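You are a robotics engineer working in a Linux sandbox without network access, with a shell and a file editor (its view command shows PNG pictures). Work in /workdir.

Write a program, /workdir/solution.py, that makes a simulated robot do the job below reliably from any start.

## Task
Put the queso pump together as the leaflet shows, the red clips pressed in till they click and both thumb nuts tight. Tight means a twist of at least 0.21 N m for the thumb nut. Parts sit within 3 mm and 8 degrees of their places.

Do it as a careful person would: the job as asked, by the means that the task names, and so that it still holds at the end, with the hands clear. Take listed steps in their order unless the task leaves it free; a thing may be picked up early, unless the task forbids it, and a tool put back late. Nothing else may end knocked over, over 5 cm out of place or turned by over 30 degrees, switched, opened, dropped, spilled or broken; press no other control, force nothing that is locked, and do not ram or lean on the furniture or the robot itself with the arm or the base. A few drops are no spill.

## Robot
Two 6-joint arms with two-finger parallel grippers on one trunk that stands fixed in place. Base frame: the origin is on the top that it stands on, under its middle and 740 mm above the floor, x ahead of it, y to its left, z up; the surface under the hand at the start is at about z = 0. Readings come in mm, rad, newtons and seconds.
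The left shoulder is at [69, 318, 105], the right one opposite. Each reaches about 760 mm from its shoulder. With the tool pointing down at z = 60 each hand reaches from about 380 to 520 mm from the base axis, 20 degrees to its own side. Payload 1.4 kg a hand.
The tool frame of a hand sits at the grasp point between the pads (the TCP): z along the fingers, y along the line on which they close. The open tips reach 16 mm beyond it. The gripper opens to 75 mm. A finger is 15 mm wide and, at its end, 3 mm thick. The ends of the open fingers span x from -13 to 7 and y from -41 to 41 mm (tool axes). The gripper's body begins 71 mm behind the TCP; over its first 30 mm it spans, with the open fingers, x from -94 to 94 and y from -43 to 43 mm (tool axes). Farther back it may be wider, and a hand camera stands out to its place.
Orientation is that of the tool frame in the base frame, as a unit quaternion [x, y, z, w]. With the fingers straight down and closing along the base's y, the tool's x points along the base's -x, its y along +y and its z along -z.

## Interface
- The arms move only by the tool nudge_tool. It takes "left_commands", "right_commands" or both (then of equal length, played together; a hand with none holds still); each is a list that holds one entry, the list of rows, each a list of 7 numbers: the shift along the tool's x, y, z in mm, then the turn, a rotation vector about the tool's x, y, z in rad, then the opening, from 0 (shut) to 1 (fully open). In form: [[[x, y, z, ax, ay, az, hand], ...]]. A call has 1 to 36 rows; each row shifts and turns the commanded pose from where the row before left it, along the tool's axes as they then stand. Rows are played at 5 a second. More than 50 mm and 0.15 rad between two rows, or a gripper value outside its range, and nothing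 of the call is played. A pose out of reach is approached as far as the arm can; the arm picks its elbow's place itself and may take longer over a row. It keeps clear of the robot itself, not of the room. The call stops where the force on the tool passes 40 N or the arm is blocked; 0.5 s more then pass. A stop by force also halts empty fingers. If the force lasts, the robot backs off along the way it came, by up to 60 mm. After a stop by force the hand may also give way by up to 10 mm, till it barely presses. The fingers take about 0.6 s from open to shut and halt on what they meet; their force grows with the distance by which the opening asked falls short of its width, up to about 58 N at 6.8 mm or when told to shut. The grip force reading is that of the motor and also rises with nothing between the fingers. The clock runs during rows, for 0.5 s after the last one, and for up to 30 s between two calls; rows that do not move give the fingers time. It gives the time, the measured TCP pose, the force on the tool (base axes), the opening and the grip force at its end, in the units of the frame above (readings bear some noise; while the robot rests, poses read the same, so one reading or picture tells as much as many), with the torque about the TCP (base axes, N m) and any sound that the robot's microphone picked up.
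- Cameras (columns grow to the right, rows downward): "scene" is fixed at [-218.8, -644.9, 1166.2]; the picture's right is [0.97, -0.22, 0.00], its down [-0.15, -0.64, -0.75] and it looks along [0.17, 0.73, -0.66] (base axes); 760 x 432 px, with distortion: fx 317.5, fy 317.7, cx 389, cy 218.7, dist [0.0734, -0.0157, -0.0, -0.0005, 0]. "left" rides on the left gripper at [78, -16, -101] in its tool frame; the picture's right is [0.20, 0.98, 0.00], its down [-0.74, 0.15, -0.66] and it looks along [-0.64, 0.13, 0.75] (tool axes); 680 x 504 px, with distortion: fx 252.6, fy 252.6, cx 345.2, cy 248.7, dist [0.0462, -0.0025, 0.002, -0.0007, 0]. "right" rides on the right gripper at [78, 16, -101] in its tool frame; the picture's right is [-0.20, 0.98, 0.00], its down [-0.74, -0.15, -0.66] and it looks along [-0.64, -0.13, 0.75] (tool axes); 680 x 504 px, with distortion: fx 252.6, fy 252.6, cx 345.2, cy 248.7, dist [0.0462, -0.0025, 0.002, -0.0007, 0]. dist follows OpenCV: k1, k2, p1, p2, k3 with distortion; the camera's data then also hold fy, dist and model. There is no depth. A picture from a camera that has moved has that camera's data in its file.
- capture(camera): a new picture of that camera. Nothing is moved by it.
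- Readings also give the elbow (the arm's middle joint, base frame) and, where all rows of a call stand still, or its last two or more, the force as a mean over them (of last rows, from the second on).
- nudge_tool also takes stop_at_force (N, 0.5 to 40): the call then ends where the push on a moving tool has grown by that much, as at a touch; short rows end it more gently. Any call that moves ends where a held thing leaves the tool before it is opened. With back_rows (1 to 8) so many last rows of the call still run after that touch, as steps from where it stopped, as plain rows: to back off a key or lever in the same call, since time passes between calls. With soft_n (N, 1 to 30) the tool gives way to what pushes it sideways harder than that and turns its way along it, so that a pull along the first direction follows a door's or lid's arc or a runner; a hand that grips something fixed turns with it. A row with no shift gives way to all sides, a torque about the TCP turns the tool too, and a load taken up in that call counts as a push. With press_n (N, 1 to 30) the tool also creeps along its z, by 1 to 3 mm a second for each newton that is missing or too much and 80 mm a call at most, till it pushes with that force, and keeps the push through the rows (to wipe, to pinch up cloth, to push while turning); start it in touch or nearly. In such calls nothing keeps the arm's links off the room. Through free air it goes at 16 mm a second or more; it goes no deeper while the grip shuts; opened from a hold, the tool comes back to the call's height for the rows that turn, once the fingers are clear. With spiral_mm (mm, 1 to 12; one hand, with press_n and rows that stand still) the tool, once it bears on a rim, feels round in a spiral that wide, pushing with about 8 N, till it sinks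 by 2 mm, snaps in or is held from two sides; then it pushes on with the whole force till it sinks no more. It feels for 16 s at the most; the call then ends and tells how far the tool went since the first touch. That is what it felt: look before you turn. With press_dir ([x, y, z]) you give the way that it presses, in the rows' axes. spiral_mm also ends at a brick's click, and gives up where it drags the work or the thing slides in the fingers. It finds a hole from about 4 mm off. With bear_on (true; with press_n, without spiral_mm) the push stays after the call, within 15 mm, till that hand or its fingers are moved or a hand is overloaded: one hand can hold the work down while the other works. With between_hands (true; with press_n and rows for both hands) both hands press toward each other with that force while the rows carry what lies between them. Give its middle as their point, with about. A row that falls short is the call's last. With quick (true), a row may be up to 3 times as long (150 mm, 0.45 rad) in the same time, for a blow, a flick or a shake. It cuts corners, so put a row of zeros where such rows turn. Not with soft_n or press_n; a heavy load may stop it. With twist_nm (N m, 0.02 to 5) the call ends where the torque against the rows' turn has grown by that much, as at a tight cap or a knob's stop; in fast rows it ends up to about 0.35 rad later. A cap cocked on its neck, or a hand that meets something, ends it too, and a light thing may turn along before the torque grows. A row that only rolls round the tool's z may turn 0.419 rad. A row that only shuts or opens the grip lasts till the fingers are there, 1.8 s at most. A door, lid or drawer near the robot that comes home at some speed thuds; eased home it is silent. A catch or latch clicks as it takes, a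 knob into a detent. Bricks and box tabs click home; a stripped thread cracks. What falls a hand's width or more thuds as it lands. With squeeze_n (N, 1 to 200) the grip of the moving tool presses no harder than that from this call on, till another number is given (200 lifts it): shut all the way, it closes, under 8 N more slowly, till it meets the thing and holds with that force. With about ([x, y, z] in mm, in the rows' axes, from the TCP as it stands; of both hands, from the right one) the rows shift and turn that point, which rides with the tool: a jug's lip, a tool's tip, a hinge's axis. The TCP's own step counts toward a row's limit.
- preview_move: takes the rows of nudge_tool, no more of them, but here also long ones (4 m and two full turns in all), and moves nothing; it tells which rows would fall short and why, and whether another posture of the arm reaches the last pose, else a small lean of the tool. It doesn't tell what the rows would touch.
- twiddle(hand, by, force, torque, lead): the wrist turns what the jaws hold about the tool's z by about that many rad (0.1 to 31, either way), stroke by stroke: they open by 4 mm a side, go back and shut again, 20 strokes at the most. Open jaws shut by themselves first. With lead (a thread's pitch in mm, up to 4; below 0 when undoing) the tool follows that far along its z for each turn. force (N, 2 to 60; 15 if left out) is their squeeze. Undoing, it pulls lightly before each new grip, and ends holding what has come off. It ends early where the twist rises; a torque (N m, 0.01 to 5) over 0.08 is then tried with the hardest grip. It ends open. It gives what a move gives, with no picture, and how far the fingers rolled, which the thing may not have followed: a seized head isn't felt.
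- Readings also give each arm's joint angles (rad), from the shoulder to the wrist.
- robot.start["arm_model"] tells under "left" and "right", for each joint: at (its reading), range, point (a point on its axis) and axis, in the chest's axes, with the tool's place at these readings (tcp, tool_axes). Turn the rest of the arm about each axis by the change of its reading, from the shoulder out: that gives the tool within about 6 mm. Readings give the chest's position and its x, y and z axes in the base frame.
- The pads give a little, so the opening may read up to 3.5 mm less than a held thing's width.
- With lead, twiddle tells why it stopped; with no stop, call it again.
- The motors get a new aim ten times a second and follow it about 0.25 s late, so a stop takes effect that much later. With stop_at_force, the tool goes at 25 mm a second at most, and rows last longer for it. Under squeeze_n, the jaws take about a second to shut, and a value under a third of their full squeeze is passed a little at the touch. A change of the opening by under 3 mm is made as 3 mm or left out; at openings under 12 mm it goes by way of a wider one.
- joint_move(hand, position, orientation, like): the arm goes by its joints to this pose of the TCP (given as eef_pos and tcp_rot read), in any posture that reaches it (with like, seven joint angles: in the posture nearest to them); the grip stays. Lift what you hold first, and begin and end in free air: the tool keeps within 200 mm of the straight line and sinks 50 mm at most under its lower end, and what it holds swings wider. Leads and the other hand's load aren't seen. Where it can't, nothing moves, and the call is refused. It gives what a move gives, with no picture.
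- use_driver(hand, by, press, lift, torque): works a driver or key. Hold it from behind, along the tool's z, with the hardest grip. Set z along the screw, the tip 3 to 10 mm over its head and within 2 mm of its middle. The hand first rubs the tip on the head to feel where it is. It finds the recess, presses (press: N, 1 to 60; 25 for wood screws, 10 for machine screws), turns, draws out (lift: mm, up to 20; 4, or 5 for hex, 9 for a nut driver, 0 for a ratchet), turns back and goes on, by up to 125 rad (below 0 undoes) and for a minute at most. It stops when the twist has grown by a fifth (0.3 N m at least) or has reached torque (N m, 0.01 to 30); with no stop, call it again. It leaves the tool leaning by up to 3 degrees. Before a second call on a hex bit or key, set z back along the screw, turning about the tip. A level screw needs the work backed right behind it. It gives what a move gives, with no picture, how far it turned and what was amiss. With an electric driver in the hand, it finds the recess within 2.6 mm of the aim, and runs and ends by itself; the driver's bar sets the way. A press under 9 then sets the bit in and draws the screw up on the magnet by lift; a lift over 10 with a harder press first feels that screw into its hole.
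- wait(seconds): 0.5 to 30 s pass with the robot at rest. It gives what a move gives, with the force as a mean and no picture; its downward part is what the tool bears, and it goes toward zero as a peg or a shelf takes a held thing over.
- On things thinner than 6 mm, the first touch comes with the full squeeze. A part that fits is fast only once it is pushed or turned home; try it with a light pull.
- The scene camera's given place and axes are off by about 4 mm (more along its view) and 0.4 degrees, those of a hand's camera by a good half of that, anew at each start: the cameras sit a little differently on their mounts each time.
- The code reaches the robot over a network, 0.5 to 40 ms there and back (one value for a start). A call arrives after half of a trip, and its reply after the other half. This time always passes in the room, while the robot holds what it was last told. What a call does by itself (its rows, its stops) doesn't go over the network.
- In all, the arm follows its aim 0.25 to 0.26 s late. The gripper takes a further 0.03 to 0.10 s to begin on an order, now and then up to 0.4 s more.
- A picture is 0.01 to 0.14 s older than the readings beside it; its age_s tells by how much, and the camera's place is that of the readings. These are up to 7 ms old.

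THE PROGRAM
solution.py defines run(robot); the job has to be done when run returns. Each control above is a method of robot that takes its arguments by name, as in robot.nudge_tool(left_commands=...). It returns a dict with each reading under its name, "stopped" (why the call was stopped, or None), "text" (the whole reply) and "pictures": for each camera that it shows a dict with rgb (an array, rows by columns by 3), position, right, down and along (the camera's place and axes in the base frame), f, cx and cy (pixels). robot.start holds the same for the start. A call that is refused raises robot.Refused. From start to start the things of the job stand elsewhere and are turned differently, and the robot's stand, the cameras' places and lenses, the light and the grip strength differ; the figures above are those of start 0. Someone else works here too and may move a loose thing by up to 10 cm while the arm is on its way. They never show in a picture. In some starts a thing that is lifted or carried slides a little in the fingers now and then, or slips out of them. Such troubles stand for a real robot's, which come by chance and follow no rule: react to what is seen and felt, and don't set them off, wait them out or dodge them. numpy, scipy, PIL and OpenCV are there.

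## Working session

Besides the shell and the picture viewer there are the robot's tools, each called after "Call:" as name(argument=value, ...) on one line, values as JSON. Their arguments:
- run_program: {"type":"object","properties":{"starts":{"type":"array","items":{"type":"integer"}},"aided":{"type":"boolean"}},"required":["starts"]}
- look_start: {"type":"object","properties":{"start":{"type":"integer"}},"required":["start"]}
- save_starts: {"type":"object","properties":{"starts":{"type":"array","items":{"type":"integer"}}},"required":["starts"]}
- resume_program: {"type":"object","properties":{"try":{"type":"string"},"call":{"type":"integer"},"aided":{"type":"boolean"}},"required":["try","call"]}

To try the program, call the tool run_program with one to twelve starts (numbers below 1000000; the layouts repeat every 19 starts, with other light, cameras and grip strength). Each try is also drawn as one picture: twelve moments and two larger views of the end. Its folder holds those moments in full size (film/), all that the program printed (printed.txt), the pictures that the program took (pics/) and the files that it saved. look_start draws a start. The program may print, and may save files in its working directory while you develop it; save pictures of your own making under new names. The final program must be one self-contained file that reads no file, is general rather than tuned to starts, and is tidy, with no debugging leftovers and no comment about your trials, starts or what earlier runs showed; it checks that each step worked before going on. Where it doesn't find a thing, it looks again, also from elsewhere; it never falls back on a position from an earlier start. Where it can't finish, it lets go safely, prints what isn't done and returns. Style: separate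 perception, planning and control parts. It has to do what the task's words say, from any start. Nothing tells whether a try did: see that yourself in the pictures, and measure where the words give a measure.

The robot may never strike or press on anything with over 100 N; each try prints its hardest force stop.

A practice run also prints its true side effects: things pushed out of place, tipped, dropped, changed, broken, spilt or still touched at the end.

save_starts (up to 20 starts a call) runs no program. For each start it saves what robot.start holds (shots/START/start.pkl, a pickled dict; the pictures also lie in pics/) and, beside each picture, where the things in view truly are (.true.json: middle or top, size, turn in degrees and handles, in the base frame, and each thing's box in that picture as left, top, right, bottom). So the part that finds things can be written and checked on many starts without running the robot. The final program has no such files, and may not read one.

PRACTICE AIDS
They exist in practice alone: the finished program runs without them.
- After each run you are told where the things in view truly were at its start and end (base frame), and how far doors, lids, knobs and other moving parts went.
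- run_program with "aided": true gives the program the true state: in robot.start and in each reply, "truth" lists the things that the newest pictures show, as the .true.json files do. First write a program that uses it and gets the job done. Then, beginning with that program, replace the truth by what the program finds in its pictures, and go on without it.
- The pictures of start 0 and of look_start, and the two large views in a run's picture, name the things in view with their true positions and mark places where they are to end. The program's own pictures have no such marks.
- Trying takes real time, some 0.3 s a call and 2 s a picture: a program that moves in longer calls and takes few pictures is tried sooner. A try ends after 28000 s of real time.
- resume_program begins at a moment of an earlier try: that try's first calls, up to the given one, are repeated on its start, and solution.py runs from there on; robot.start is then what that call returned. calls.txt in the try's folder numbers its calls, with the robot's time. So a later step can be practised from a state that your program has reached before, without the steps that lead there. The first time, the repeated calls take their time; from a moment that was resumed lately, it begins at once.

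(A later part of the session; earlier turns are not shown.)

```bash
cd /workdir && ls -la . src dev && wc -l src/* && cat build.py
```

```text
.:
total 316
drwxr-xr-x  8 agent agent   4096 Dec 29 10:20 .
drwxr-xr-x 22 root  root    4096 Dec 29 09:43 ..
-rw-r--r--  1 agent agent  26968 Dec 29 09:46 all_truth.txt
-rw-r--r--  1 agent agent    494 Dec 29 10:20 build.py
drwxr-xr-x  3 agent agent   4096 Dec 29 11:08 dev
drwxr-xr-x  2 agent agent   4096 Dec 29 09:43 pics
drwxr-xr-x 22 agent agent   4096 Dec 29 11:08 runs
drwxr-xr-x 21 agent agent   4096 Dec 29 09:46 shots
-rw-r--r--  1 agent agent  85127 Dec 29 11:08 solution.py
drwxr-xr-x  2 agent agent   4096 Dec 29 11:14 src
drwxr-xr-x  3 agent agent   4096 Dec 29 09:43 start0
-rw-r--r--  1 agent agent 168561 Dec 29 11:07 v.png

dev:
total 416
drwxr-xr-x 3 agent agent   4096 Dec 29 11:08 .
drwxr-xr-x 8 agent agent   4096 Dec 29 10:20 ..
drwxr-xr-x 2 agent agent   4096 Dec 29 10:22 __pycache__
-rw-r--r-- 1 agent agent   2840 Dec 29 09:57 arm0.py
-rw-r--r-- 1 agent agent   4788 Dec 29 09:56 ba.py
-rw-r--r-- 1 agent agent   2460 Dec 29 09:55 ba0.py
-rw-r--r-- 1 agent agent   3998 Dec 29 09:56 ba1.py
-rw-r--r-- 1 agent agent   1563 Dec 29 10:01 ba2.py
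-rw-r--r-- 1 agent agent   5632 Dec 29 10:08 ba3.py
-rw-r--r-- 1 agent agent    690 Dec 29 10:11 ba4.py
-rwxr-xr-x 1 agent agent    506 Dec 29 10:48 both.sh
-rw-r--r-- 1 agent agent   3723 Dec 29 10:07 cal1.py
-rw-r--r-- 1 agent agent  26975 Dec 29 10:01 cal11.pkl
-rw-r--r-- 1 agent agent   2864 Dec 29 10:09 cal2.py
-rw-r--r-- 1 agent agent    851 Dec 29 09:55 cam.py
-rw-r--r-- 1 agent agent   2375 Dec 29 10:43 data.py
-rw-r--r-- 1 agent agent   1350 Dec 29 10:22 fake.py
-rw-r--r-- 1 agent agent   1187 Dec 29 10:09 fing.py
-rw-r--r-- 1 agent agent    839 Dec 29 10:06 fr.py
-rw-r--r-- 1 agent agent   2942 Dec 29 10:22 h_collect.py
-rw-r--r-- 1 agent agent    818 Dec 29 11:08 h_prev.py
-rw-r--r-- 1 agent agent   1794 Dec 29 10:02 kin.py
-rw-r--r-- 1 agent agent   1327 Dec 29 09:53 mont.py
-rw-r--r-- 1 agent agent 115321 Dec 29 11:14 pump.py
-rw-r--r-- 1 agent agent    865 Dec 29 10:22 rec.py
-rw-r--r-- 1 agent agent 149083 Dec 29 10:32 sights.pkl
-rw-r--r-- 1 agent agent   2042 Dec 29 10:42 t_cal.py
-rw-r--r-- 1 agent agent   2545 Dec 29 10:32 t_model.py
-rw-r--r-- 1 agent agent   1796 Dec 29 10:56 t_parts.py
-rw-r--r-- 1 agent agent   1455 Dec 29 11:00 t_plan.py
-rw-r--r-- 1 agent agent    864 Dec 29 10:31 t_sight.py
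-rw-r--r-- 1 agent agent    623 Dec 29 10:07 x11.pkl

src:
total 152
drwxr-xr-x 2 agent agent  4096 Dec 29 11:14 .
drwxr-xr-x 8 agent agent  4096 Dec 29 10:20 ..
-rw-r--r-- 1 agent agent  1159 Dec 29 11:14 00_head.py
-rw-r--r-- 1 agent agent  2938 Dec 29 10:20 10_geometry.py
-rw-r--r-- 1 agent agent 12422 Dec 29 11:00 20_shapes.py
-rw-r--r-- 1 agent agent  7005 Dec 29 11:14 25_parts.py
-rw-r--r-- 1 agent agent  5713 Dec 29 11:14 30_kinematics.py
-rw-r--r-- 1 agent agent 13068 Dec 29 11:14 40_picture.py
-rw-r--r-- 1 agent agent  7321 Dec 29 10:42 42_housing.py
-rw-r--r-- 1 agent agent  3275 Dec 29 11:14 44_site.py
-rw-r--r-- 1 agent agent 10078 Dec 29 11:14 46_parts.py
-rw-r--r-- 1 agent agent  4683 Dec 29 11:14 48_tracking.py
-rw-r--r-- 1 agent agent  9069 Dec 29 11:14 50_terrain.py
-rw-r--r-- 1 agent agent  7934 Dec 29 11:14 55_grasping.py
-rw-r--r-- 1 agent agent  2934 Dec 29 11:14 58_views.py
-rw-r--r-- 1 agent agent  7713 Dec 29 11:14 70_control.py
-rw-r--r-- 1 agent agent  3396 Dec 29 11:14 75_touch.py
-rw-r--r-- 1 agent agent 16583 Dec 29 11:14 90_job.py
    31 src/00_head.py
    92 src/10_geometry.py
   292 src/20_shapes.py
   129 src/25_parts.py
   119 src/30_kinematics.py
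   238 src/40_picture.py
   133 src/42_housing.py
    79 src/44_site.py
   179 src/46_parts.py
    82 src/48_tracking.py
   173 src/50_terrain.py
   149 src/55_grasping.py
    54 src/58_views.py
   149 src/70_control.py
    69 src/75_touch.py
   376 src/90_job.py
  2344 total
"""joins src/*.py into one program; with a name, appends that development hook"""
import glob,sys
code='\n\n'.join(open(f).read().rstrip()+'\n' for f in sorted(glob.glob('/workdir/src/[0-9]*.py')))
open('/workdir/dev/pump.py','w').write(code)
if len(sys.argv)>1:
    if sys.argv[1]=='final': open('/workdir/solution.py','w').write(code)
    else: open('/workdir/solution.py','w').write("import os\nos.environ['OMP_NUM_THREADS']='1'\n"+code+'\n\n'+open(f'/workdir/dev/{sys.argv[1]}.py').read())
```

```bash
cd /workdir && cat src/00_head.py src/10_geometry.py src/20_shapes.py
```

```text
"""Puts the queso pump together with two soft arms and their hand cameras.

Lengths are in mm, angles in rad, and a pose is a 4 x 4 matrix.  The parts of the program:

  Geometry    poses.
  Shapes      the pump's parts, the furniture and the hand, as convex solids with their edges.
  Kinematics  where an arm truly is, given its readings, and how to get it somewhere.
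  Perception  finds things in pictures and fits their edges; calibrates the arms on the housing.
  Planning    chooses grasps, places to turn a part over, views and paths that touch nothing.
  Control     plays paths on the soft joints, grips and presses.
  Job         the leaflet's steps, each one checked before the next.
"""
from copy import copy
from dataclasses import dataclass, field, replace
from functools import cached_property, lru_cache

import cv2
import numpy as np
from numpy.linalg import norm
from scipy.spatial import ConvexHull
from scipy.spatial.transform import Rotation

DEG = np.pi / 180


class Setback(Exception):
    """A step did not work out; the message says what was seen or felt."""


class Astray(Setback):
    """The housing is no longer where it was."""
# ----------------------------------------------------------------------------------------------
# Geometry
# ----------------------------------------------------------------------------------------------

X, Y, Z = np.eye(3)


def unit(vectors):
    return vectors / np.maximum(norm(vectors, axis=-1, keepdims=True), 1e-9)


def shift(by):
    """The pose, or stack of poses, that only shifts."""
    by = np.asarray(by, float)
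    poses = np.tile(np.eye(4), by.shape[:-1] + (1, 1))
    poses[..., :3, 3] = by
    return poses


def turn(axis, angles=1.0):
    """The pose, or stack of poses, that only turns: by the rotation vectors axis * angles."""
    vectors = np.asarray(axis, float) * np.asarray(angles, float)[..., None]
    poses = shift(np.zeros_like(vectors))
    matrices = Rotation.from_rotvec(vectors.reshape(-1, 3)).as_matrix()
    poses[..., :3, :3] = matrices.reshape(vectors.shape + (3,))
    return poses


def turn_of(poses):
    """The rotation vectors of poses."""
    matrices = poses[..., :3, :3]
    return Rotation.from_matrix(matrices.reshape(-1, 3, 3)).as_rotvec().reshape(matrices.shape[:-1])


def place_of(poses):
    return poses[..., :3, 3]


def tilt_of(poses):
    """How far the z axes of poses lean from straight up."""
    return np.arccos(np.clip(poses[..., 2, 2], -1, 1))


def yaw_of(poses):
    return np.arctan2(poses[..., 1, 0] - poses[..., 0, 1], poses[..., 0, 0] + poses[..., 1, 1])


def inverse(poses):
    return np.linalg.inv(poses)


def apply(poses, points):
    """Points carried by a pose, or by each pose of a stack."""
    points = np.asarray(points, float)
    if points.ndim == 1:
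        return poses[..., :3, :3] @ points + place_of(poses)
    return points @ np.swapaxes(poses[..., :3, :3], -1, -2) + place_of(poses)[..., None, :]


def turn_between(start, end):
    """The shortest turn that takes one direction into another."""
    axis = np.cross(start, end)
    angles = np.arctan2(norm(axis, axis=-1), np.sum(start * end, axis=-1))
    return turn(unit(axis + 1e-7 * Y), angles)


def moved(pose, step, pivot):
    """A pose turned about a point by step[:3] and then shifted by step[3:]."""
    return shift(pivot + step[3:]) @ turn(step[:3]) @ shift(-pivot) @ pose


def step_between(start, end, point):
    """The turn between two poses and the shift of a point that rides with them."""
    return np.concatenate([turn_of(end @ inverse(start)),
                           apply(end, point) - apply(start, point)], axis=-1)


def ring(radius, angles, centre=(0, 0)):
    return np.asarray(centre) + radius * np.c_[np.cos(angles), np.sin(angles)]


def around(count):
    """Angles spread evenly over a full turn."""
    return np.arange(count) * 2 * np.pi / count


def lifted(outline, z):
    return np.c_[np.asarray(outline, float), np.full(len(outline), float(z))]


def rectangle(x0, x1, y0, y1):
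    return np.array([(x0, y0), (x1, y0), (x1, y1), (x0, y1)], float)
# ----------------------------------------------------------------------------------------------
# Shapes
# ----------------------------------------------------------------------------------------------

class Body:
    """A rigid thing: a union of convex solids, and the lines that a camera sees of it."""

    def __init__(self, spacing=2.5):
        self.spacing = spacing
        self.solids = []
        self.lines = []

    def solid(self, *corners):
        self.solids.append(np.vstack(corners))

    def line(self, start, end, radius=0.0):
        """A sharp edge or, with a radius, the two flanks of a rod with this axis."""
        start, end = np.asarray(start, float), np.asarray(end, float)
        count = max(1, round(norm(end - start) / self.spacing))
        for part in (np.arange(count) + 0.5) / count:
            for flank in {radius, -radius}:
                self.lines.append([*(start + part * (end - start)), *(end - start) / count, flank])

    def outline(self, corners, z, closed=True):
        corners = lifted(corners, z)
        for start, end in zip(corners, np.roll(corners, -1, 0)[:None if closed else -1]):
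            self.line(start, end)

    def arc(self, radius, z, centre=(0, 0), span=2 * np.pi, thickness=0.0):
        """A round edge, or the flanks of a bent rod; its middle lies toward +x."""
        count = max(8, round(radius * span / self.spacing))
        for angle in ((np.arange(count) + 0.5) / count - 0.5) * span:
            along = np.array([-np.sin(angle), np.cos(angle), 0]) * radius * span / count
            for flank in {thickness, -thickness}:
                self.lines.append([*ring(radius, [angle], centre)[0], z, *along, flank])

    def block(self, corners, z0, z1):
        """A prism whose edges are not drawn."""
        self.solid(lifted(corners, z0), lifted(corners, z1))

    def prism(self, corners, z0, z1):
        self.block(corners, z0, z1)
        self.outline(corners, z0)
        self.outline(corners, z1)
        for corner in corners:
            self.line((*corner, z0), (*corner, z1))

    def cylinder(self, radius, z0, z1, centre=(0, 0), bore=None):
        self.block(ring(radius, around(12 if radius < 9 else 20), centre), z0, z1)
        self.line((*centre, z0), (*centre, z1), radius)
        for z in (z0, z1):
            self.arc(radius, z, centre)
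            if bore:
                self.arc(bore, z, centre)

    @cached_property
    def corners(self):
        return np.vstack(self.solids)

    @cached_property
    def middle(self):
        return (self.corners.min(0) + self.corners.max(0)) / 2

    @cached_property
    def radius(self):
        return norm(self.corners - self.middle, axis=1).max()

    @cached_property
    def samples(self):
        return np.array(self.lines)

    @cached_property
    def faces(self):
        """The planes of all solids, and the index at which each solid's planes begin."""
        planes = [np.unique(ConvexHull(s).equations.round(3), axis=0) for s in self.solids]
        return np.vstack(planes).astype('f4'), np.cumsum([0] + [len(p) for p in planes[:-1]])

    def hides(self, points, eye, grown=-0.35):
        """For each point, whether the body stands between it and the eye."""
        rays = points - eye
        nearest = np.clip(rays @ (self.middle - eye) / np.sum(rays * rays, 1), 0, 1)
        hidden = norm(eye + nearest[:, None] * rays - self.middle, axis=1) < self.radius + 1
        if hidden.any():
            planes, firsts = self.faces
            at_point = planes[:, :3] @ points[hidden].T.astype('f4') + (planes[:, 3:] - grown)
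            at_eye = planes[:, :3] @ eye[:, None].astype('f4') + (planes[:, 3:] - grown)
            crossing = at_point / (at_point - at_eye + 1e-9)
            enters = np.where(at_point > 0, np.where(at_eye > 0, 2, crossing), 0)
            leaves = np.where(at_eye > 0, crossing, 1)
            hidden[hidden] = (np.maximum.reduceat(enters, firsts) < np.minimum.reduceat(leaves, firsts)).any(0)
        return hidden

    def edges(self, eye):
        """Points on the edges that show from an eye, and the piece of edge each stands for."""
        points, pieces, flank = self.samples[:, :3], self.samples[:, 3:6], self.samples[:, 6:]
        along = unit(pieces)
        toward = eye - points
        toward -= along * np.sum(toward * along, 1, keepdims=True)
        sine = np.clip(flank / (norm(toward, axis=1, keepdims=True) + 1e-6), -1, 1)
        toward = unit(toward)
        points = points + flank * (sine * toward + np.sqrt(1 - sine ** 2) * np.cross(along, toward))
        shown = ~self.hides(points, eye)
        return points[shown], pieces[shown]

    def skin(self, spacing):
        """Points spread over the surface."""
        points = []
        for corners in self.solids:
            for a, b, c in corners[ConvexHull(corners).simplices]:
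                steps = np.linspace(0, 1, 2 + int(2 * max(norm(b - a), norm(c - a)) / spacing))
                s, t = (grid.ravel() for grid in np.meshgrid(steps, steps))
                inside = s + t <= 1.0001
                points.append(a + np.outer(s[inside], b - a) + np.outer(t[inside], c - a))
        points = np.vstack([self.corners] + points)
        return points[np.unique(np.floor(points / spacing), axis=0, return_index=True)[1]]


# The housing's frame lies at the foot of the shaft, with x toward the round end of the race.
FLOOR, LEDGE, RACE_TOP, SHAFT_TOP, POST_TOP, STUD_TOP = 40.0, 58.0, 74.0, 89.3, 98.0, 116.0
CAVITY, RACE_INSIDE, RACE_OUTSIDE = 32.3, 47.65, 56.2
TUBE_BEND, TUBE_LEG = 39.5, 117.5
SLOT_X, POST_Y = -78.0, 72.0
PINS = rectangle(-15, 15, -15, 15)
BOARD_TOP = 12.0
LEAFLET_ON_BOARD = shift((74.5, 0, BOARD_TOP))


def housing_body():
    body = Body(spacing=3.0)
    front, back, width = -92.15, -63.8, 62.1
    slot0, slot1, channel0, channel1, notch0, notch1 = -84.45, -71.65, 31.85, 47.2, 23.1, 55.9
    body.block(rectangle(-95, 71, -85.5, 85.5), 0, FLOOR - 1.5)
    body.block(rectangle(-93.5, 69.5, -84, 84), 0, FLOOR)
    body.block(rectangle(front, back, -width, width), FLOOR, LEDGE)
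    bend = np.linspace(-np.pi / 2, np.pi / 2, 11)
    for inner, outer, top in ((CAVITY, RACE_OUTSIDE, LEDGE), (RACE_INSIDE, RACE_OUTSIDE, RACE_TOP)):
        for angles in zip(bend, bend[1:]):
            body.block(np.vstack([ring(inner + 0.3, angles), ring(outer, angles)]), FLOOR, top)
        for side in (1, -1):
            body.block(rectangle(back - 1, 1, side * inner, side * outer), FLOOR, top)
    body.block(rectangle(front, back, -notch0, notch0), LEDGE - 1, RACE_TOP)
    for x0, x1 in ((front, slot0), (slot1, back)):
        body.block(rectangle(x0, x1, -channel0, channel0), LEDGE - 1, RACE_TOP)
        for side in (1, -1):
            body.block(rectangle(x0, x1, side * channel1, side * width), LEDGE - 1, RACE_TOP)
    for side in (1, -1):
        mirror = np.array([1, side])
        body.block(rectangle(front, back, notch1, width) * mirror, LEDGE - 1, RACE_TOP)
        wall = [(0, RACE_OUTSIDE), (back, RACE_OUTSIDE), (back, width), (front, width),
                (front, channel1), (slot0, channel1), (slot0, notch1), (slot1, notch1),
                (slot1, RACE_INSIDE), (0, RACE_INSIDE)]
        island = [(front, 0), (front, channel0), (slot0, channel0), (slot0, notch0), (slot1, notch0),
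                  (slot1, channel0), (back, channel0), (back, 0)]
        body.outline(wall * mirror, RACE_TOP, closed=False)
        body.outline(island * mirror, RACE_TOP, closed=False)
        body.line((back, side * CAVITY, LEDGE), (0, side * CAVITY, LEDGE))
        body.line((front, side * channel0, LEDGE), (front, side * channel1, LEDGE))
        for x in (front, back):
            body.line((x, side * width, FLOOR), (x, side * width, RACE_TOP))
        body.cylinder(8, FLOOR, POST_TOP, (0, side * POST_Y))
        body.cylinder(2.55, POST_TOP, STUD_TOP, (0, side * POST_Y))
    for radius, z in ((RACE_OUTSIDE, RACE_TOP), (RACE_INSIDE, RACE_TOP), (CAVITY, LEDGE)):
        body.arc(radius, z, span=np.pi)
    body.prism(rectangle(-5, 5, -5, 5), FLOOR, SHAFT_TOP - 3)
    body.prism(rectangle(-3.5, 3.5, -3.5, 3.5), SHAFT_TOP - 0.8, SHAFT_TOP)
    return body


def ring_body(radius, bore, height):
    body = Body(spacing=1.8)
    body.cylinder(radius, 0, height, bore=bore)
    return body


def rotor_body():
    body = Body(spacing=2.2)
    body.cylinder(29, 0, 5)
    body.cylinder(10.3, 5, 25)
    body.outline(rectangle(-5.3, 5.3, -5.3, 5.3), 25)
    for pin in PINS:
        body.block(ring(3, around(8), pin), 5, 32)
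        body.line((*pin, 5), (*pin, 31), 3)
        body.arc(1.6, 33.6, pin)
    return body


def retainer_body():
    body = Body(spacing=2.0)
    body.cylinder(11.5, 0, 20)
    body.outline(rectangle(-5.3, 5.3, -5.3, 5.3), 20)
    for pin in PINS:
        body.cylinder(7.3, 0, 5.6, pin, bore=3.4)
        spoke = apply(turn(Z, np.arctan2(pin[1], pin[0])), lifted(rectangle(9, 17, -4.2, 4.2), 0))
        body.prism(spoke[:, :2], 0, 5.6)
    return body


def tube_body():
    body = Body(spacing=4.0)
    section = ring(7, around(8), (TUBE_BEND, 7))
    section = np.c_[section[:, 0], np.zeros(8), section[:, 1]]
    sections = apply(turn(Z, np.linspace(-np.pi / 2, np.pi / 2, 9)), section)
    sections = [sections[0] - TUBE_LEG * X, *sections, sections[-1] - TUBE_LEG * X]
    for pair in zip(sections, sections[1:]):
        body.solid(*pair)
    body.arc(TUBE_BEND, 7, span=np.pi, thickness=7)
    for y in (TUBE_BEND, -TUBE_BEND):
        body.line((-TUBE_LEG, y, 7), (0, y, 7), 7)
        rim = np.c_[np.full(10, -TUBE_LEG), ring(7.1, around(10), (y, 7))]
        for pair in zip(rim, np.roll(rim, 1, 0)):
            body.line(*pair)
    return body


def clip_body():
    """Stands on its legs, which lie apart along y."""
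    body = Body(spacing=2.0)
    body.block(rectangle(-6, 6, -16, 16), 15, 33)
    half = np.array([(16, 33), (16, 1.5), (14.5, 0), (8, 0), (8, 15)])
    profile = np.vstack([half, half[::-1] * (-1, 1)])
    for side in (1, -1):
        leg = np.vstack([half * (side, 1), [(side * 8, 33)]])
        body.solid(*(np.c_[np.full(len(leg), x), leg] for x in (-6, 6)))
    for start, end in zip(profile, np.roll(profile, -1, 0)):
        body.line((-6, *start), (6, *start))
        for x in (-6, 6):
            body.line((x, *start), (x, *end))
    return body


def cover_body():
    body = Body(spacing=3.5)
    body.prism(rectangle(-60, 60, -86, 86), 24, 28)
    body.prism(rectangle(-5.4, 5.4, -23.4, 23.4), 28, 46)
    bend = ring(56, np.linspace(-np.pi / 2, np.pi / 2, 9))
    body.block(np.vstack([bend, [(-60, 56), (-60, -56)]]), 0, 24)
    for y in (POST_Y, -POST_Y):
        body.arc(3.75, 28, (0, y))
    return body


def nut_body():
    """Stands on its collar."""
    body = Body(spacing=1.8)
    body.cylinder(14.7, 5, 18, bore=3.0)
    body.cylinder(9, 0, 5, bore=3.0)
    return body


def board_body():
    body = Body(spacing=12.0)
    body.prism(rectangle(-270, 270, -330, 330), 0, BOARD_TOP)
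    return body


def leaflet_body():
    """The leaflet on its stand: a wedge with the frame at the middle of its lower front edge."""
    body = Body(spacing=12.0)
    face = np.array([(0, -210, 0), (0, 210, 0), (193, 210, 265), (193, -210, 265)])
    body.solid(face, face * (1, 1, 0))
    for pair in zip(face, np.roll(face, 1, 0)):
        body.line(*pair)
    return body


HOUSING, BOARD, LEAFLET = housing_body(), board_body(), leaflet_body()

FULL_OPENING = 75.0
FINGERTIP = np.array([-1.0, 0.0, 16.0])
# A finger's sections in the tool frame: z, least and greatest x, thickness.
FINGER = ((16, -7, 5, 3), (0, -15, 7.5, 5.5), (-12, -21, 9, 8), (-30, -34, 10, 16.5),
          (-50, -48, 10, 27), (-62, -66, 10, 29))


def fingers_body(opening, sections=FINGER):
    body = Body()
    for side in (1, -1):
        cuts = [lifted(rectangle(x0, x1, side * opening / 2, side * (opening / 2 + thick)), z)
                for z, x0, x1, thick in sections]
        for pair in zip(cuts, cuts[1:]):
            body.solid(*pair)
    return body


@lru_cache(maxsize=None)
def hand_body(opening, sections=FINGER):
    """The fingers, their slides and the gripper's body."""
    body = fingers_body(opening, sections)
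    body.block(rectangle(-92, 10, -opening / 2 - 29, opening / 2 + 29), -71, -62)
    body.block(rectangle(-94, 6, -45, 45), -105, -71)
    body.block(ring(33, around(12), (-44, 0)), -195, -105)
    return body
```

```bash
cd /workdir && cat src/90_job.py
```

```text
# ----------------------------------------------------------------------------------------------
# Job
# ----------------------------------------------------------------------------------------------

@dataclass
class Held:
    """A part in a hand."""
    arm: Arm
    kind: Kind
    grasp: Grasp

    @property
    def pose(self):
        return self.arm.tool @ inverse(self.grasp.pose)

    @property
    def load(self):
        return apply(inverse(self.grasp.pose), self.kind.skin)


class Crew:
    """The two arms at the site: one works while the other waits out of the way."""

    PARKED = {'left': np.array([0.7, -0.55, 0.55, 1.1, 0, 0]), 'right': np.array([-0.7, -0.55, 0.55, 1.1, 0, 0])}

    def __init__(self, robot, site):
        self.site = site
        self.arms = {side: Arm(robot, side) for side in FOOT}
        self.ready = []              # the arms that are calibrated
        self.working = None
        self.held = None

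    def navigator(self, arm, without=None):
        """For an arm once it has its turn."""
        others = [(other.model, self.PARKED[other.side] if other is self.working else other.aim)
                  for other in self.arms.values() if other is not arm]
        return Navigator(arm.model, Terrain(self.site, others, without))

    def planner(self, kind, without=None):
        return Planner(self.site, {arm.side: self.navigator(arm, without) for arm in self.ready}, kind)

    def park(self):
        if self.working:
            self.go(self.working, self.PARKED[self.working.side], FULL_OPENING)
            self.working = None

    def rise(self, arm, opening=0.0):
        """Lifts a hand till it has room to travel, even with its fingers so far open."""
        path = self.navigator(arm).ascent(arm.aim, max(opening, arm.width), self.held and self.held.load)
        if len(path) > 1:
            arm.follow(path, 0.35)

    def go(self, arm, posture, opening=None, rest=0):
        """Takes an arm to a posture, round all that is in the way."""
        if arm is not self.working:
            self.park()
            self.working = arm
        self.rise(arm, opening or 0.0)
        route = self.navigator(arm).route(arm.aim, posture, opening or arm.width, self.held and self.held.load)
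        arm.opening = opening or arm.opening
        arm.follow(route, 0.8 if self.held else 1.0, rest)

    def pictures_from(self, arm, postures):
        pictures = []
        for posture in postures:
            try:
                self.go(arm, posture, FULL_OPENING, rest=2)
                pictures.append(arm.picture())
            except Setback as setback:
                print(setback)
        return pictures

    def look_at(self, points, eyes=(), without=None):
        """A picture of some points, by the working arm unless the other sees them much better."""
        screens, views = self.site.screens(points.mean(0), without), []
        for arm in self.ready:
            cost, posture = next_view(self.navigator(arm), arm.aim, points, screens, eyes)
            views.append((cost + 1.5 * (arm is not self.working), arm, posture))
        cost, arm, posture = min(views, key=lambda view: view[0])
        return self.pictures_from(arm, [posture]) if np.isfinite(cost) else []

    def look_around(self, points, count, without=None, known=()):
        """Pictures of some points from several sides."""
        pictures = []
        for _ in range(count):
            pictures += self.look_at(points, [picture.eye for picture in [*known, *pictures]], without)
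        return pictures


def survey(robot):
    """Finds the board, the housing and the parts, and calibrates the arms that are near them."""
    board = search_board([Picture(robot.start['pictures']['scene'])])
    if board is None:
        board = search_board([Picture(robot.capture(camera='scene')['pictures']['scene'])])
    if board is None:
        raise Setback('the board is not in view')
    crew, pictures = Crew(robot, Site(board)), []
    for side in sorted(FOOT, key=lambda side: abs(FOOT[side][1] - board[1, 3])):
        if not crew.ready or abs(FOOT[side][1] - board[1, 3]) < 480:
            pictures += calibrate(crew, crew.arms[side])
    site = crew.site
    site.heaps, site.surveyed = find_cloth(pictures, site), True
    mosaic = Mosaic(pictures, site, site.area)
    for kind in (TUBE, COVER, RETAINER, ROTOR, BUSH, CLIP, NUT, ROLLER):
        search_parts(kind, len(kind.seats), mosaic, site)
    return crew, pictures


def calibrate(crew, arm):
    """Takes pictures of the board and the housing with one arm, and fits that arm's errors."""
    site, calibration, first = crew.site, Calibration(arm.model), not crew.ready
    crew.park()
    crew.rise(arm)
    arm.anchor()
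    navigator = crew.navigator(arm)
    pictures = crew.pictures_from(arm, fan_of_views(navigator, site.board))
    picture, fit = search_housing(pictures, site.board)
    for spot in apply(site.board, [(-130, 0, 80), (-130, -170, 80), (-130, 170, 80)]):
        if not fit:
            pictures += crew.pictures_from(arm, varied(views_of(navigator, spot, (280, 340)), [arm.aim], 3))
            picture, fit = search_housing(pictures[-3:], site.board)
    if not fit:
        raise Setback('the housing is not in view')
    if first:
        site.housing = shift((*place_of(fit.pose)[:2], BOARD_TOP)) @ turn(Z, yaw_of(fit.pose))
    calibration.landmark(HOUSING, site.housing, (0.03, 0.03, *LEVEL[2:]) if first else FIXED)
    calibration.add(HOUSING, picture, fit)
    calibration.solve()
    calibration.use_housing(pictures)
    views = views_of(navigator, apply(calibration.poses[HOUSING], RACE_TOP * Z))
    pictures += crew.pictures_from(arm, varied(views, [arm.aim], 9))
    calibration.use_housing(pictures)
    site.housing = calibration.poses[HOUSING]
    if first:
        site.board = search_board(pictures)
        if site.board is None:
            raise Setback('the board is not in view')
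        site.board = fit_edges(BOARD, site.board, pictures, LEVEL, (8, 6, 4, 3, 2), site.furniture).pose
        overhangs = site.inside_board(apply(site.housing, HOUSING.corners)).min() < -20
        calibration.spreads[HOUSING] = (0.03, 0.03, 0.2, 30, 30, 3) if overhangs else LEVEL
    calibration.landmark(BOARD, site.board, LEVEL if first else FIXED)
    for _ in range(3):
        calibration.use_board(pictures, site.furniture)
    site.housing, site.board = calibration.poses[HOUSING], calibration.poses[BOARD]
    arm.trust_command()
    crew.ready.append(arm)
    return pictures


class Job:
    """Goes through the leaflet's steps."""

    HOVER = 3.5

    def __init__(self, crew, pictures):
        self.crew, self.site = crew, crew.site
        self.pictures = pictures     # those that may still show a part which is yet to be found
        self.last_seen = None        # where a part was when it went missing

    def assemble(self):
        for kind in STEPS:
            while self.site.open_seats(kind):
                self.fill_a_seat(kind)

    def fill_a_seat(self, kind):
        before = len(self.site.open_seats(kind))
        for _ in range(12):
            try:
                if not self.crew.held:
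                    self.pick(kind)
                self.deliver()
            except Setback as setback:
                print(f'{kind.name}: {setback}')
                self.regain(setback)
            if len(self.site.open_seats(kind)) < before:
                return
        raise Setback(f'the {kind.name} could not be put in')

    def regain(self, setback):
        """Gets the hand clear after a setback, and finds out anew what may have changed."""
        crew, held = self.crew, self.crew.held
        if held and held.arm.width < held.grasp.width - 7:
            self.last_seen, crew.held = place_of(held.pose), None
        crew.rise(crew.working)

    def hunt(self, kind):
        """Looks for a part that is missing: near where it was last seen, then all over the place."""
        site, crew = self.site, self.crew
        if self.last_seen is not None:
            self.pictures = []
        places = Grid(*site.area, 20.0).places.reshape(-1, 2)
        places = np.c_[places, site.surface(places) + 10]
        places = places[crew.navigator(crew.working).terrain.height_near(places, 5) < 50]
        centre, self.last_seen = self.last_seen, None
        worth = np.ones(len(places)) if centre is None else 0.05 + np.exp(-0.5 * (norm(places[:, :2] - centre[:2], axis=1) / 80) ** 2)
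        worth *= np.min([norm(places - FOOT[arm.side], axis=1) for arm in crew.ready], 0) < 580
        for picture in self.pictures:
            worth[picture.shows(places, site.furniture) & (norm(places - picture.eye, axis=1) < 400)] *= 0.3
        for _ in range(8):
            for _ in range(3):
                crowd = (norm(places[:, None, :2] - places[:, :2], axis=2) < 50) @ worth
                near = norm(places - places[crowd.argmax()], axis=1) < 70
                self.pictures += crew.look_at(places[near & (worth >= np.median(worth[near]))], [picture.eye for picture in self.pictures[-2:]])
                worth[near] *= 0.6
                for picture in self.pictures[-1:]:
                    worth[picture.shows(places, site.furniture) & (norm(places - picture.eye, axis=1) < 400)] *= 0.4
            search_parts(kind, 1, Mosaic(self.pictures, site, site.area), site)
            if site.loose(kind):
                return
        raise Setback('it is nowhere in view')

    def choose(self, kind, parts, sides=None):
        """The part that is easiest to take and put in, and the reach for it."""
        crew, reaches = self.crew, []
        for part in parts:
            reaches += [(reach, part) for reach in crew.planner(kind, part).picks(part.pose, sides, crew.working)]
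        for reach, part in sorted(reaches, key=lambda pair: pair[0].cost):
            if crew.arms[reach.side].may_reach(reach.tool):
                return part, reach
        raise Setback('no grasp reaches it')

    def pick(self, kind):
        """Takes a loose part, after a close look at it."""
        crew, site = self.crew, self.site
        if not site.loose(kind):
            self.hunt(kind)
        part, reach = self.choose(kind, site.loose(kind))
        arm, pictures = crew.arms[reach.side], []
        if not kind.rests_flat(part.pose):
            pictures = crew.look_around(apply(part.pose, kind.skin[::5]), 2, part)
        for _ in range(3):
            above = reach.tool
            crew.go(arm, crew.navigator(arm).above(above, 45), reach.opening, rest=2)
            pictures.append(arm.picture())
            if not follow_part(part, pictures, site):
                site.parts.remove(part)
                self.last_seen = part.middle
                raise Setback('it is not where it was')
            _, reach = self.choose(kind, [part], [arm.side])
            if norm(step_between(above, reach.tool, FINGERTIP) * (60, 60, 60, 1, 1, 1)) < 16:
                break
        arm.opening = reach.opening
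        miss = land(arm, reach.tool, 25)
        if norm(miss) > 5:
            raise Setback(f'the fingers stop {norm(miss):.0f} mm from their place')
        arm.grip(0, kind.squeeze)
        if not -5.5 < arm.width - reach.grasp.width < 3:
            width = arm.width
            arm.grip(max(reach.opening, width + 6))
            raise Setback(f'the fingers shut to {width:.0f} mm instead of {reach.grasp.width:.0f}')
        site.parts.remove(part)
        self.pictures = []
        crew.held = Held(arm, kind, first_held(reach, kind, arm.picture()))
        crew.rise(arm)

    def check_grasp(self):
        """Looks at the part in the hand, which may have slid; gives the picture."""
        held = self.crew.held
        picture = held.arm.picture()
        grasp = follow_held(held.kind, held.grasp, picture)
        if grasp is None:
            raise Setback('it does not show between the fingers')
        held.grasp = grasp
        return picture

    def deliver(self):
        """Takes the held part to its seat, or puts it down to be taken anew."""
        held = self.crew.held
        self.check_grasp()
        reaches = self.crew.planner(held.kind).places(held.arm, held.grasp)
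        reach = next((reach for reach in reaches if held.arm.may_reach(reach.tool)), None)
        if reach is None:
            raise Setback('there is no place to take it to')
        if reach.seat is None:
            self.put_down(reach)
        else:
            self.put_in(reach)

    def let_go(self, opening):
        held = self.crew.held
        part = Part(held.kind, held.pose)
        held.arm.grip(max(opening, held.arm.width + 6))
        self.crew.held = None
        self.site.parts.append(part)
        return part

    def put_down(self, reach):
        crew, held = self.crew, self.crew.held
        crew.go(held.arm, crew.navigator(held.arm).above(reach.tool, 20), rest=2)
        self.check_grasp()
        tool = shift(-0.5 * Z) @ reach.pose @ held.grasp.pose
        held.arm.follow(line_of(held.arm, tool, Z, (15, 10, 5, 0)), 0.1, rest=1)
        self.let_go(reach.opening)
        crew.rise(held.arm)

    def line_up(self, reach):
        """Brings the held part exactly over its seat; gives the run-up and the tool's pose there."""
        crew, site, held = self.crew, self.site, self.crew.held
        kind, arm = held.kind, held.arm
        up = site.housing[:3, 2]
        raised = shift((kind.entry + self.HOVER) * up)
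        tool = raised @ reach.tool
        run_up = RunUp(arm, tool, up)
        crew.go(arm, run_up.start(tool))
        for _ in range(5):
            run_up.to(tool)
            picture = self.check_grasp()
            in_hand = [(kind.body, held.pose)]
            back = register(picture, site, in_hand)
            if kind is ROLLER:
                follow_rotor([picture], site, in_hand)
            wanted = kind.nearest_alike(raised @ back @ site.seat(kind, reach.seat), held.pose)
            tool = wanted @ held.grasp.pose
            miss = step_between(wanted, held.pose, kind.lowest(wanted))
            if norm(miss[3:5]) < 0.5 and norm(miss[:3]) * kind.body.radius < 0.9 and abs(miss[5]) < 1.5:
                break
        return run_up, tool

    def put_in(self, reach):
        crew, site, held = self.crew, self.site, self.crew.held
        kind, arm = held.kind, held.arm
        run_up, tool = self.line_up(reach)

        def sunk():
            return (place_of(tool) - place_of(arm.tool)) @ run_up.direction - self.HOVER

        def ease_in(depth):
            for radius in (3, 5, 7):
                if sunk() < depth:
                    run_up.wiggle(radius)
            if sunk() < depth:
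                raise Setback(f'it sticks {kind.entry - sunk():.0f} mm above its seat')

        run_up.to(tool, self.HOVER + 8)
        if kind is NUT:
            screw_on(self, reach, run_up, tool)
        else:
            ease_in(3.5)
            run_up.down(tool, self.HOVER + kind.entry + 2)
            if kind is CLIP:
                press_home(self, reach, run_up, tool)
            else:
                ease_in(kind.entry - 2.5)
        part = self.let_go(reach.opening)
        crew.rise(arm)
        self.check_seat(part, reach.seat)

    def check_seat(self, part, index):
        """Looks from two sides whether a part sits in its seat."""
        site, kind = self.site, part.kind
        site.parts.remove(part)
        seat = kind.nearest_alike(site.seat(kind, index), part.pose)
        site.parts.append(Part(kind, seat, index))
        top = kind.skin[apply(seat, kind.skin)[:, 2] > apply(seat, kind.body.middle)[2]]
        pictures = self.crew.look_around(apply(seat, top[::1 + len(top) // 30]), 2, site.parts[-1])
        for picture in pictures:
            register(picture, site)
        seat = site.parts.pop().pose
        fit = fit_at_seat(kind, seat, pictures, site)
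        miss = step_between(seat, fit.pose, kind.body.middle)
        if fit.support < 0.4:
            self.last_seen = place_of(seat)
            raise Setback('it does not show in its seat')
        if norm(miss[3:]) > 2.6 or norm(miss[:2]) > 5 * DEG:
            site.parts.append(Part(kind, fit.pose))
            raise Setback(f'it lies {norm(miss[3:]):.1f} mm and {norm(miss[:2]) / DEG:.0f} degrees from its seat')
        site.parts.append(Part(kind, moved(seat, miss * (0, 0, 1, 1, 1, 0), place_of(seat)), index))


def run(robot):
    try:
        job = Job(*survey(robot))
        job.assemble()
        job.crew.park()
    except Setback as setback:
        print('not done:', setback)
```

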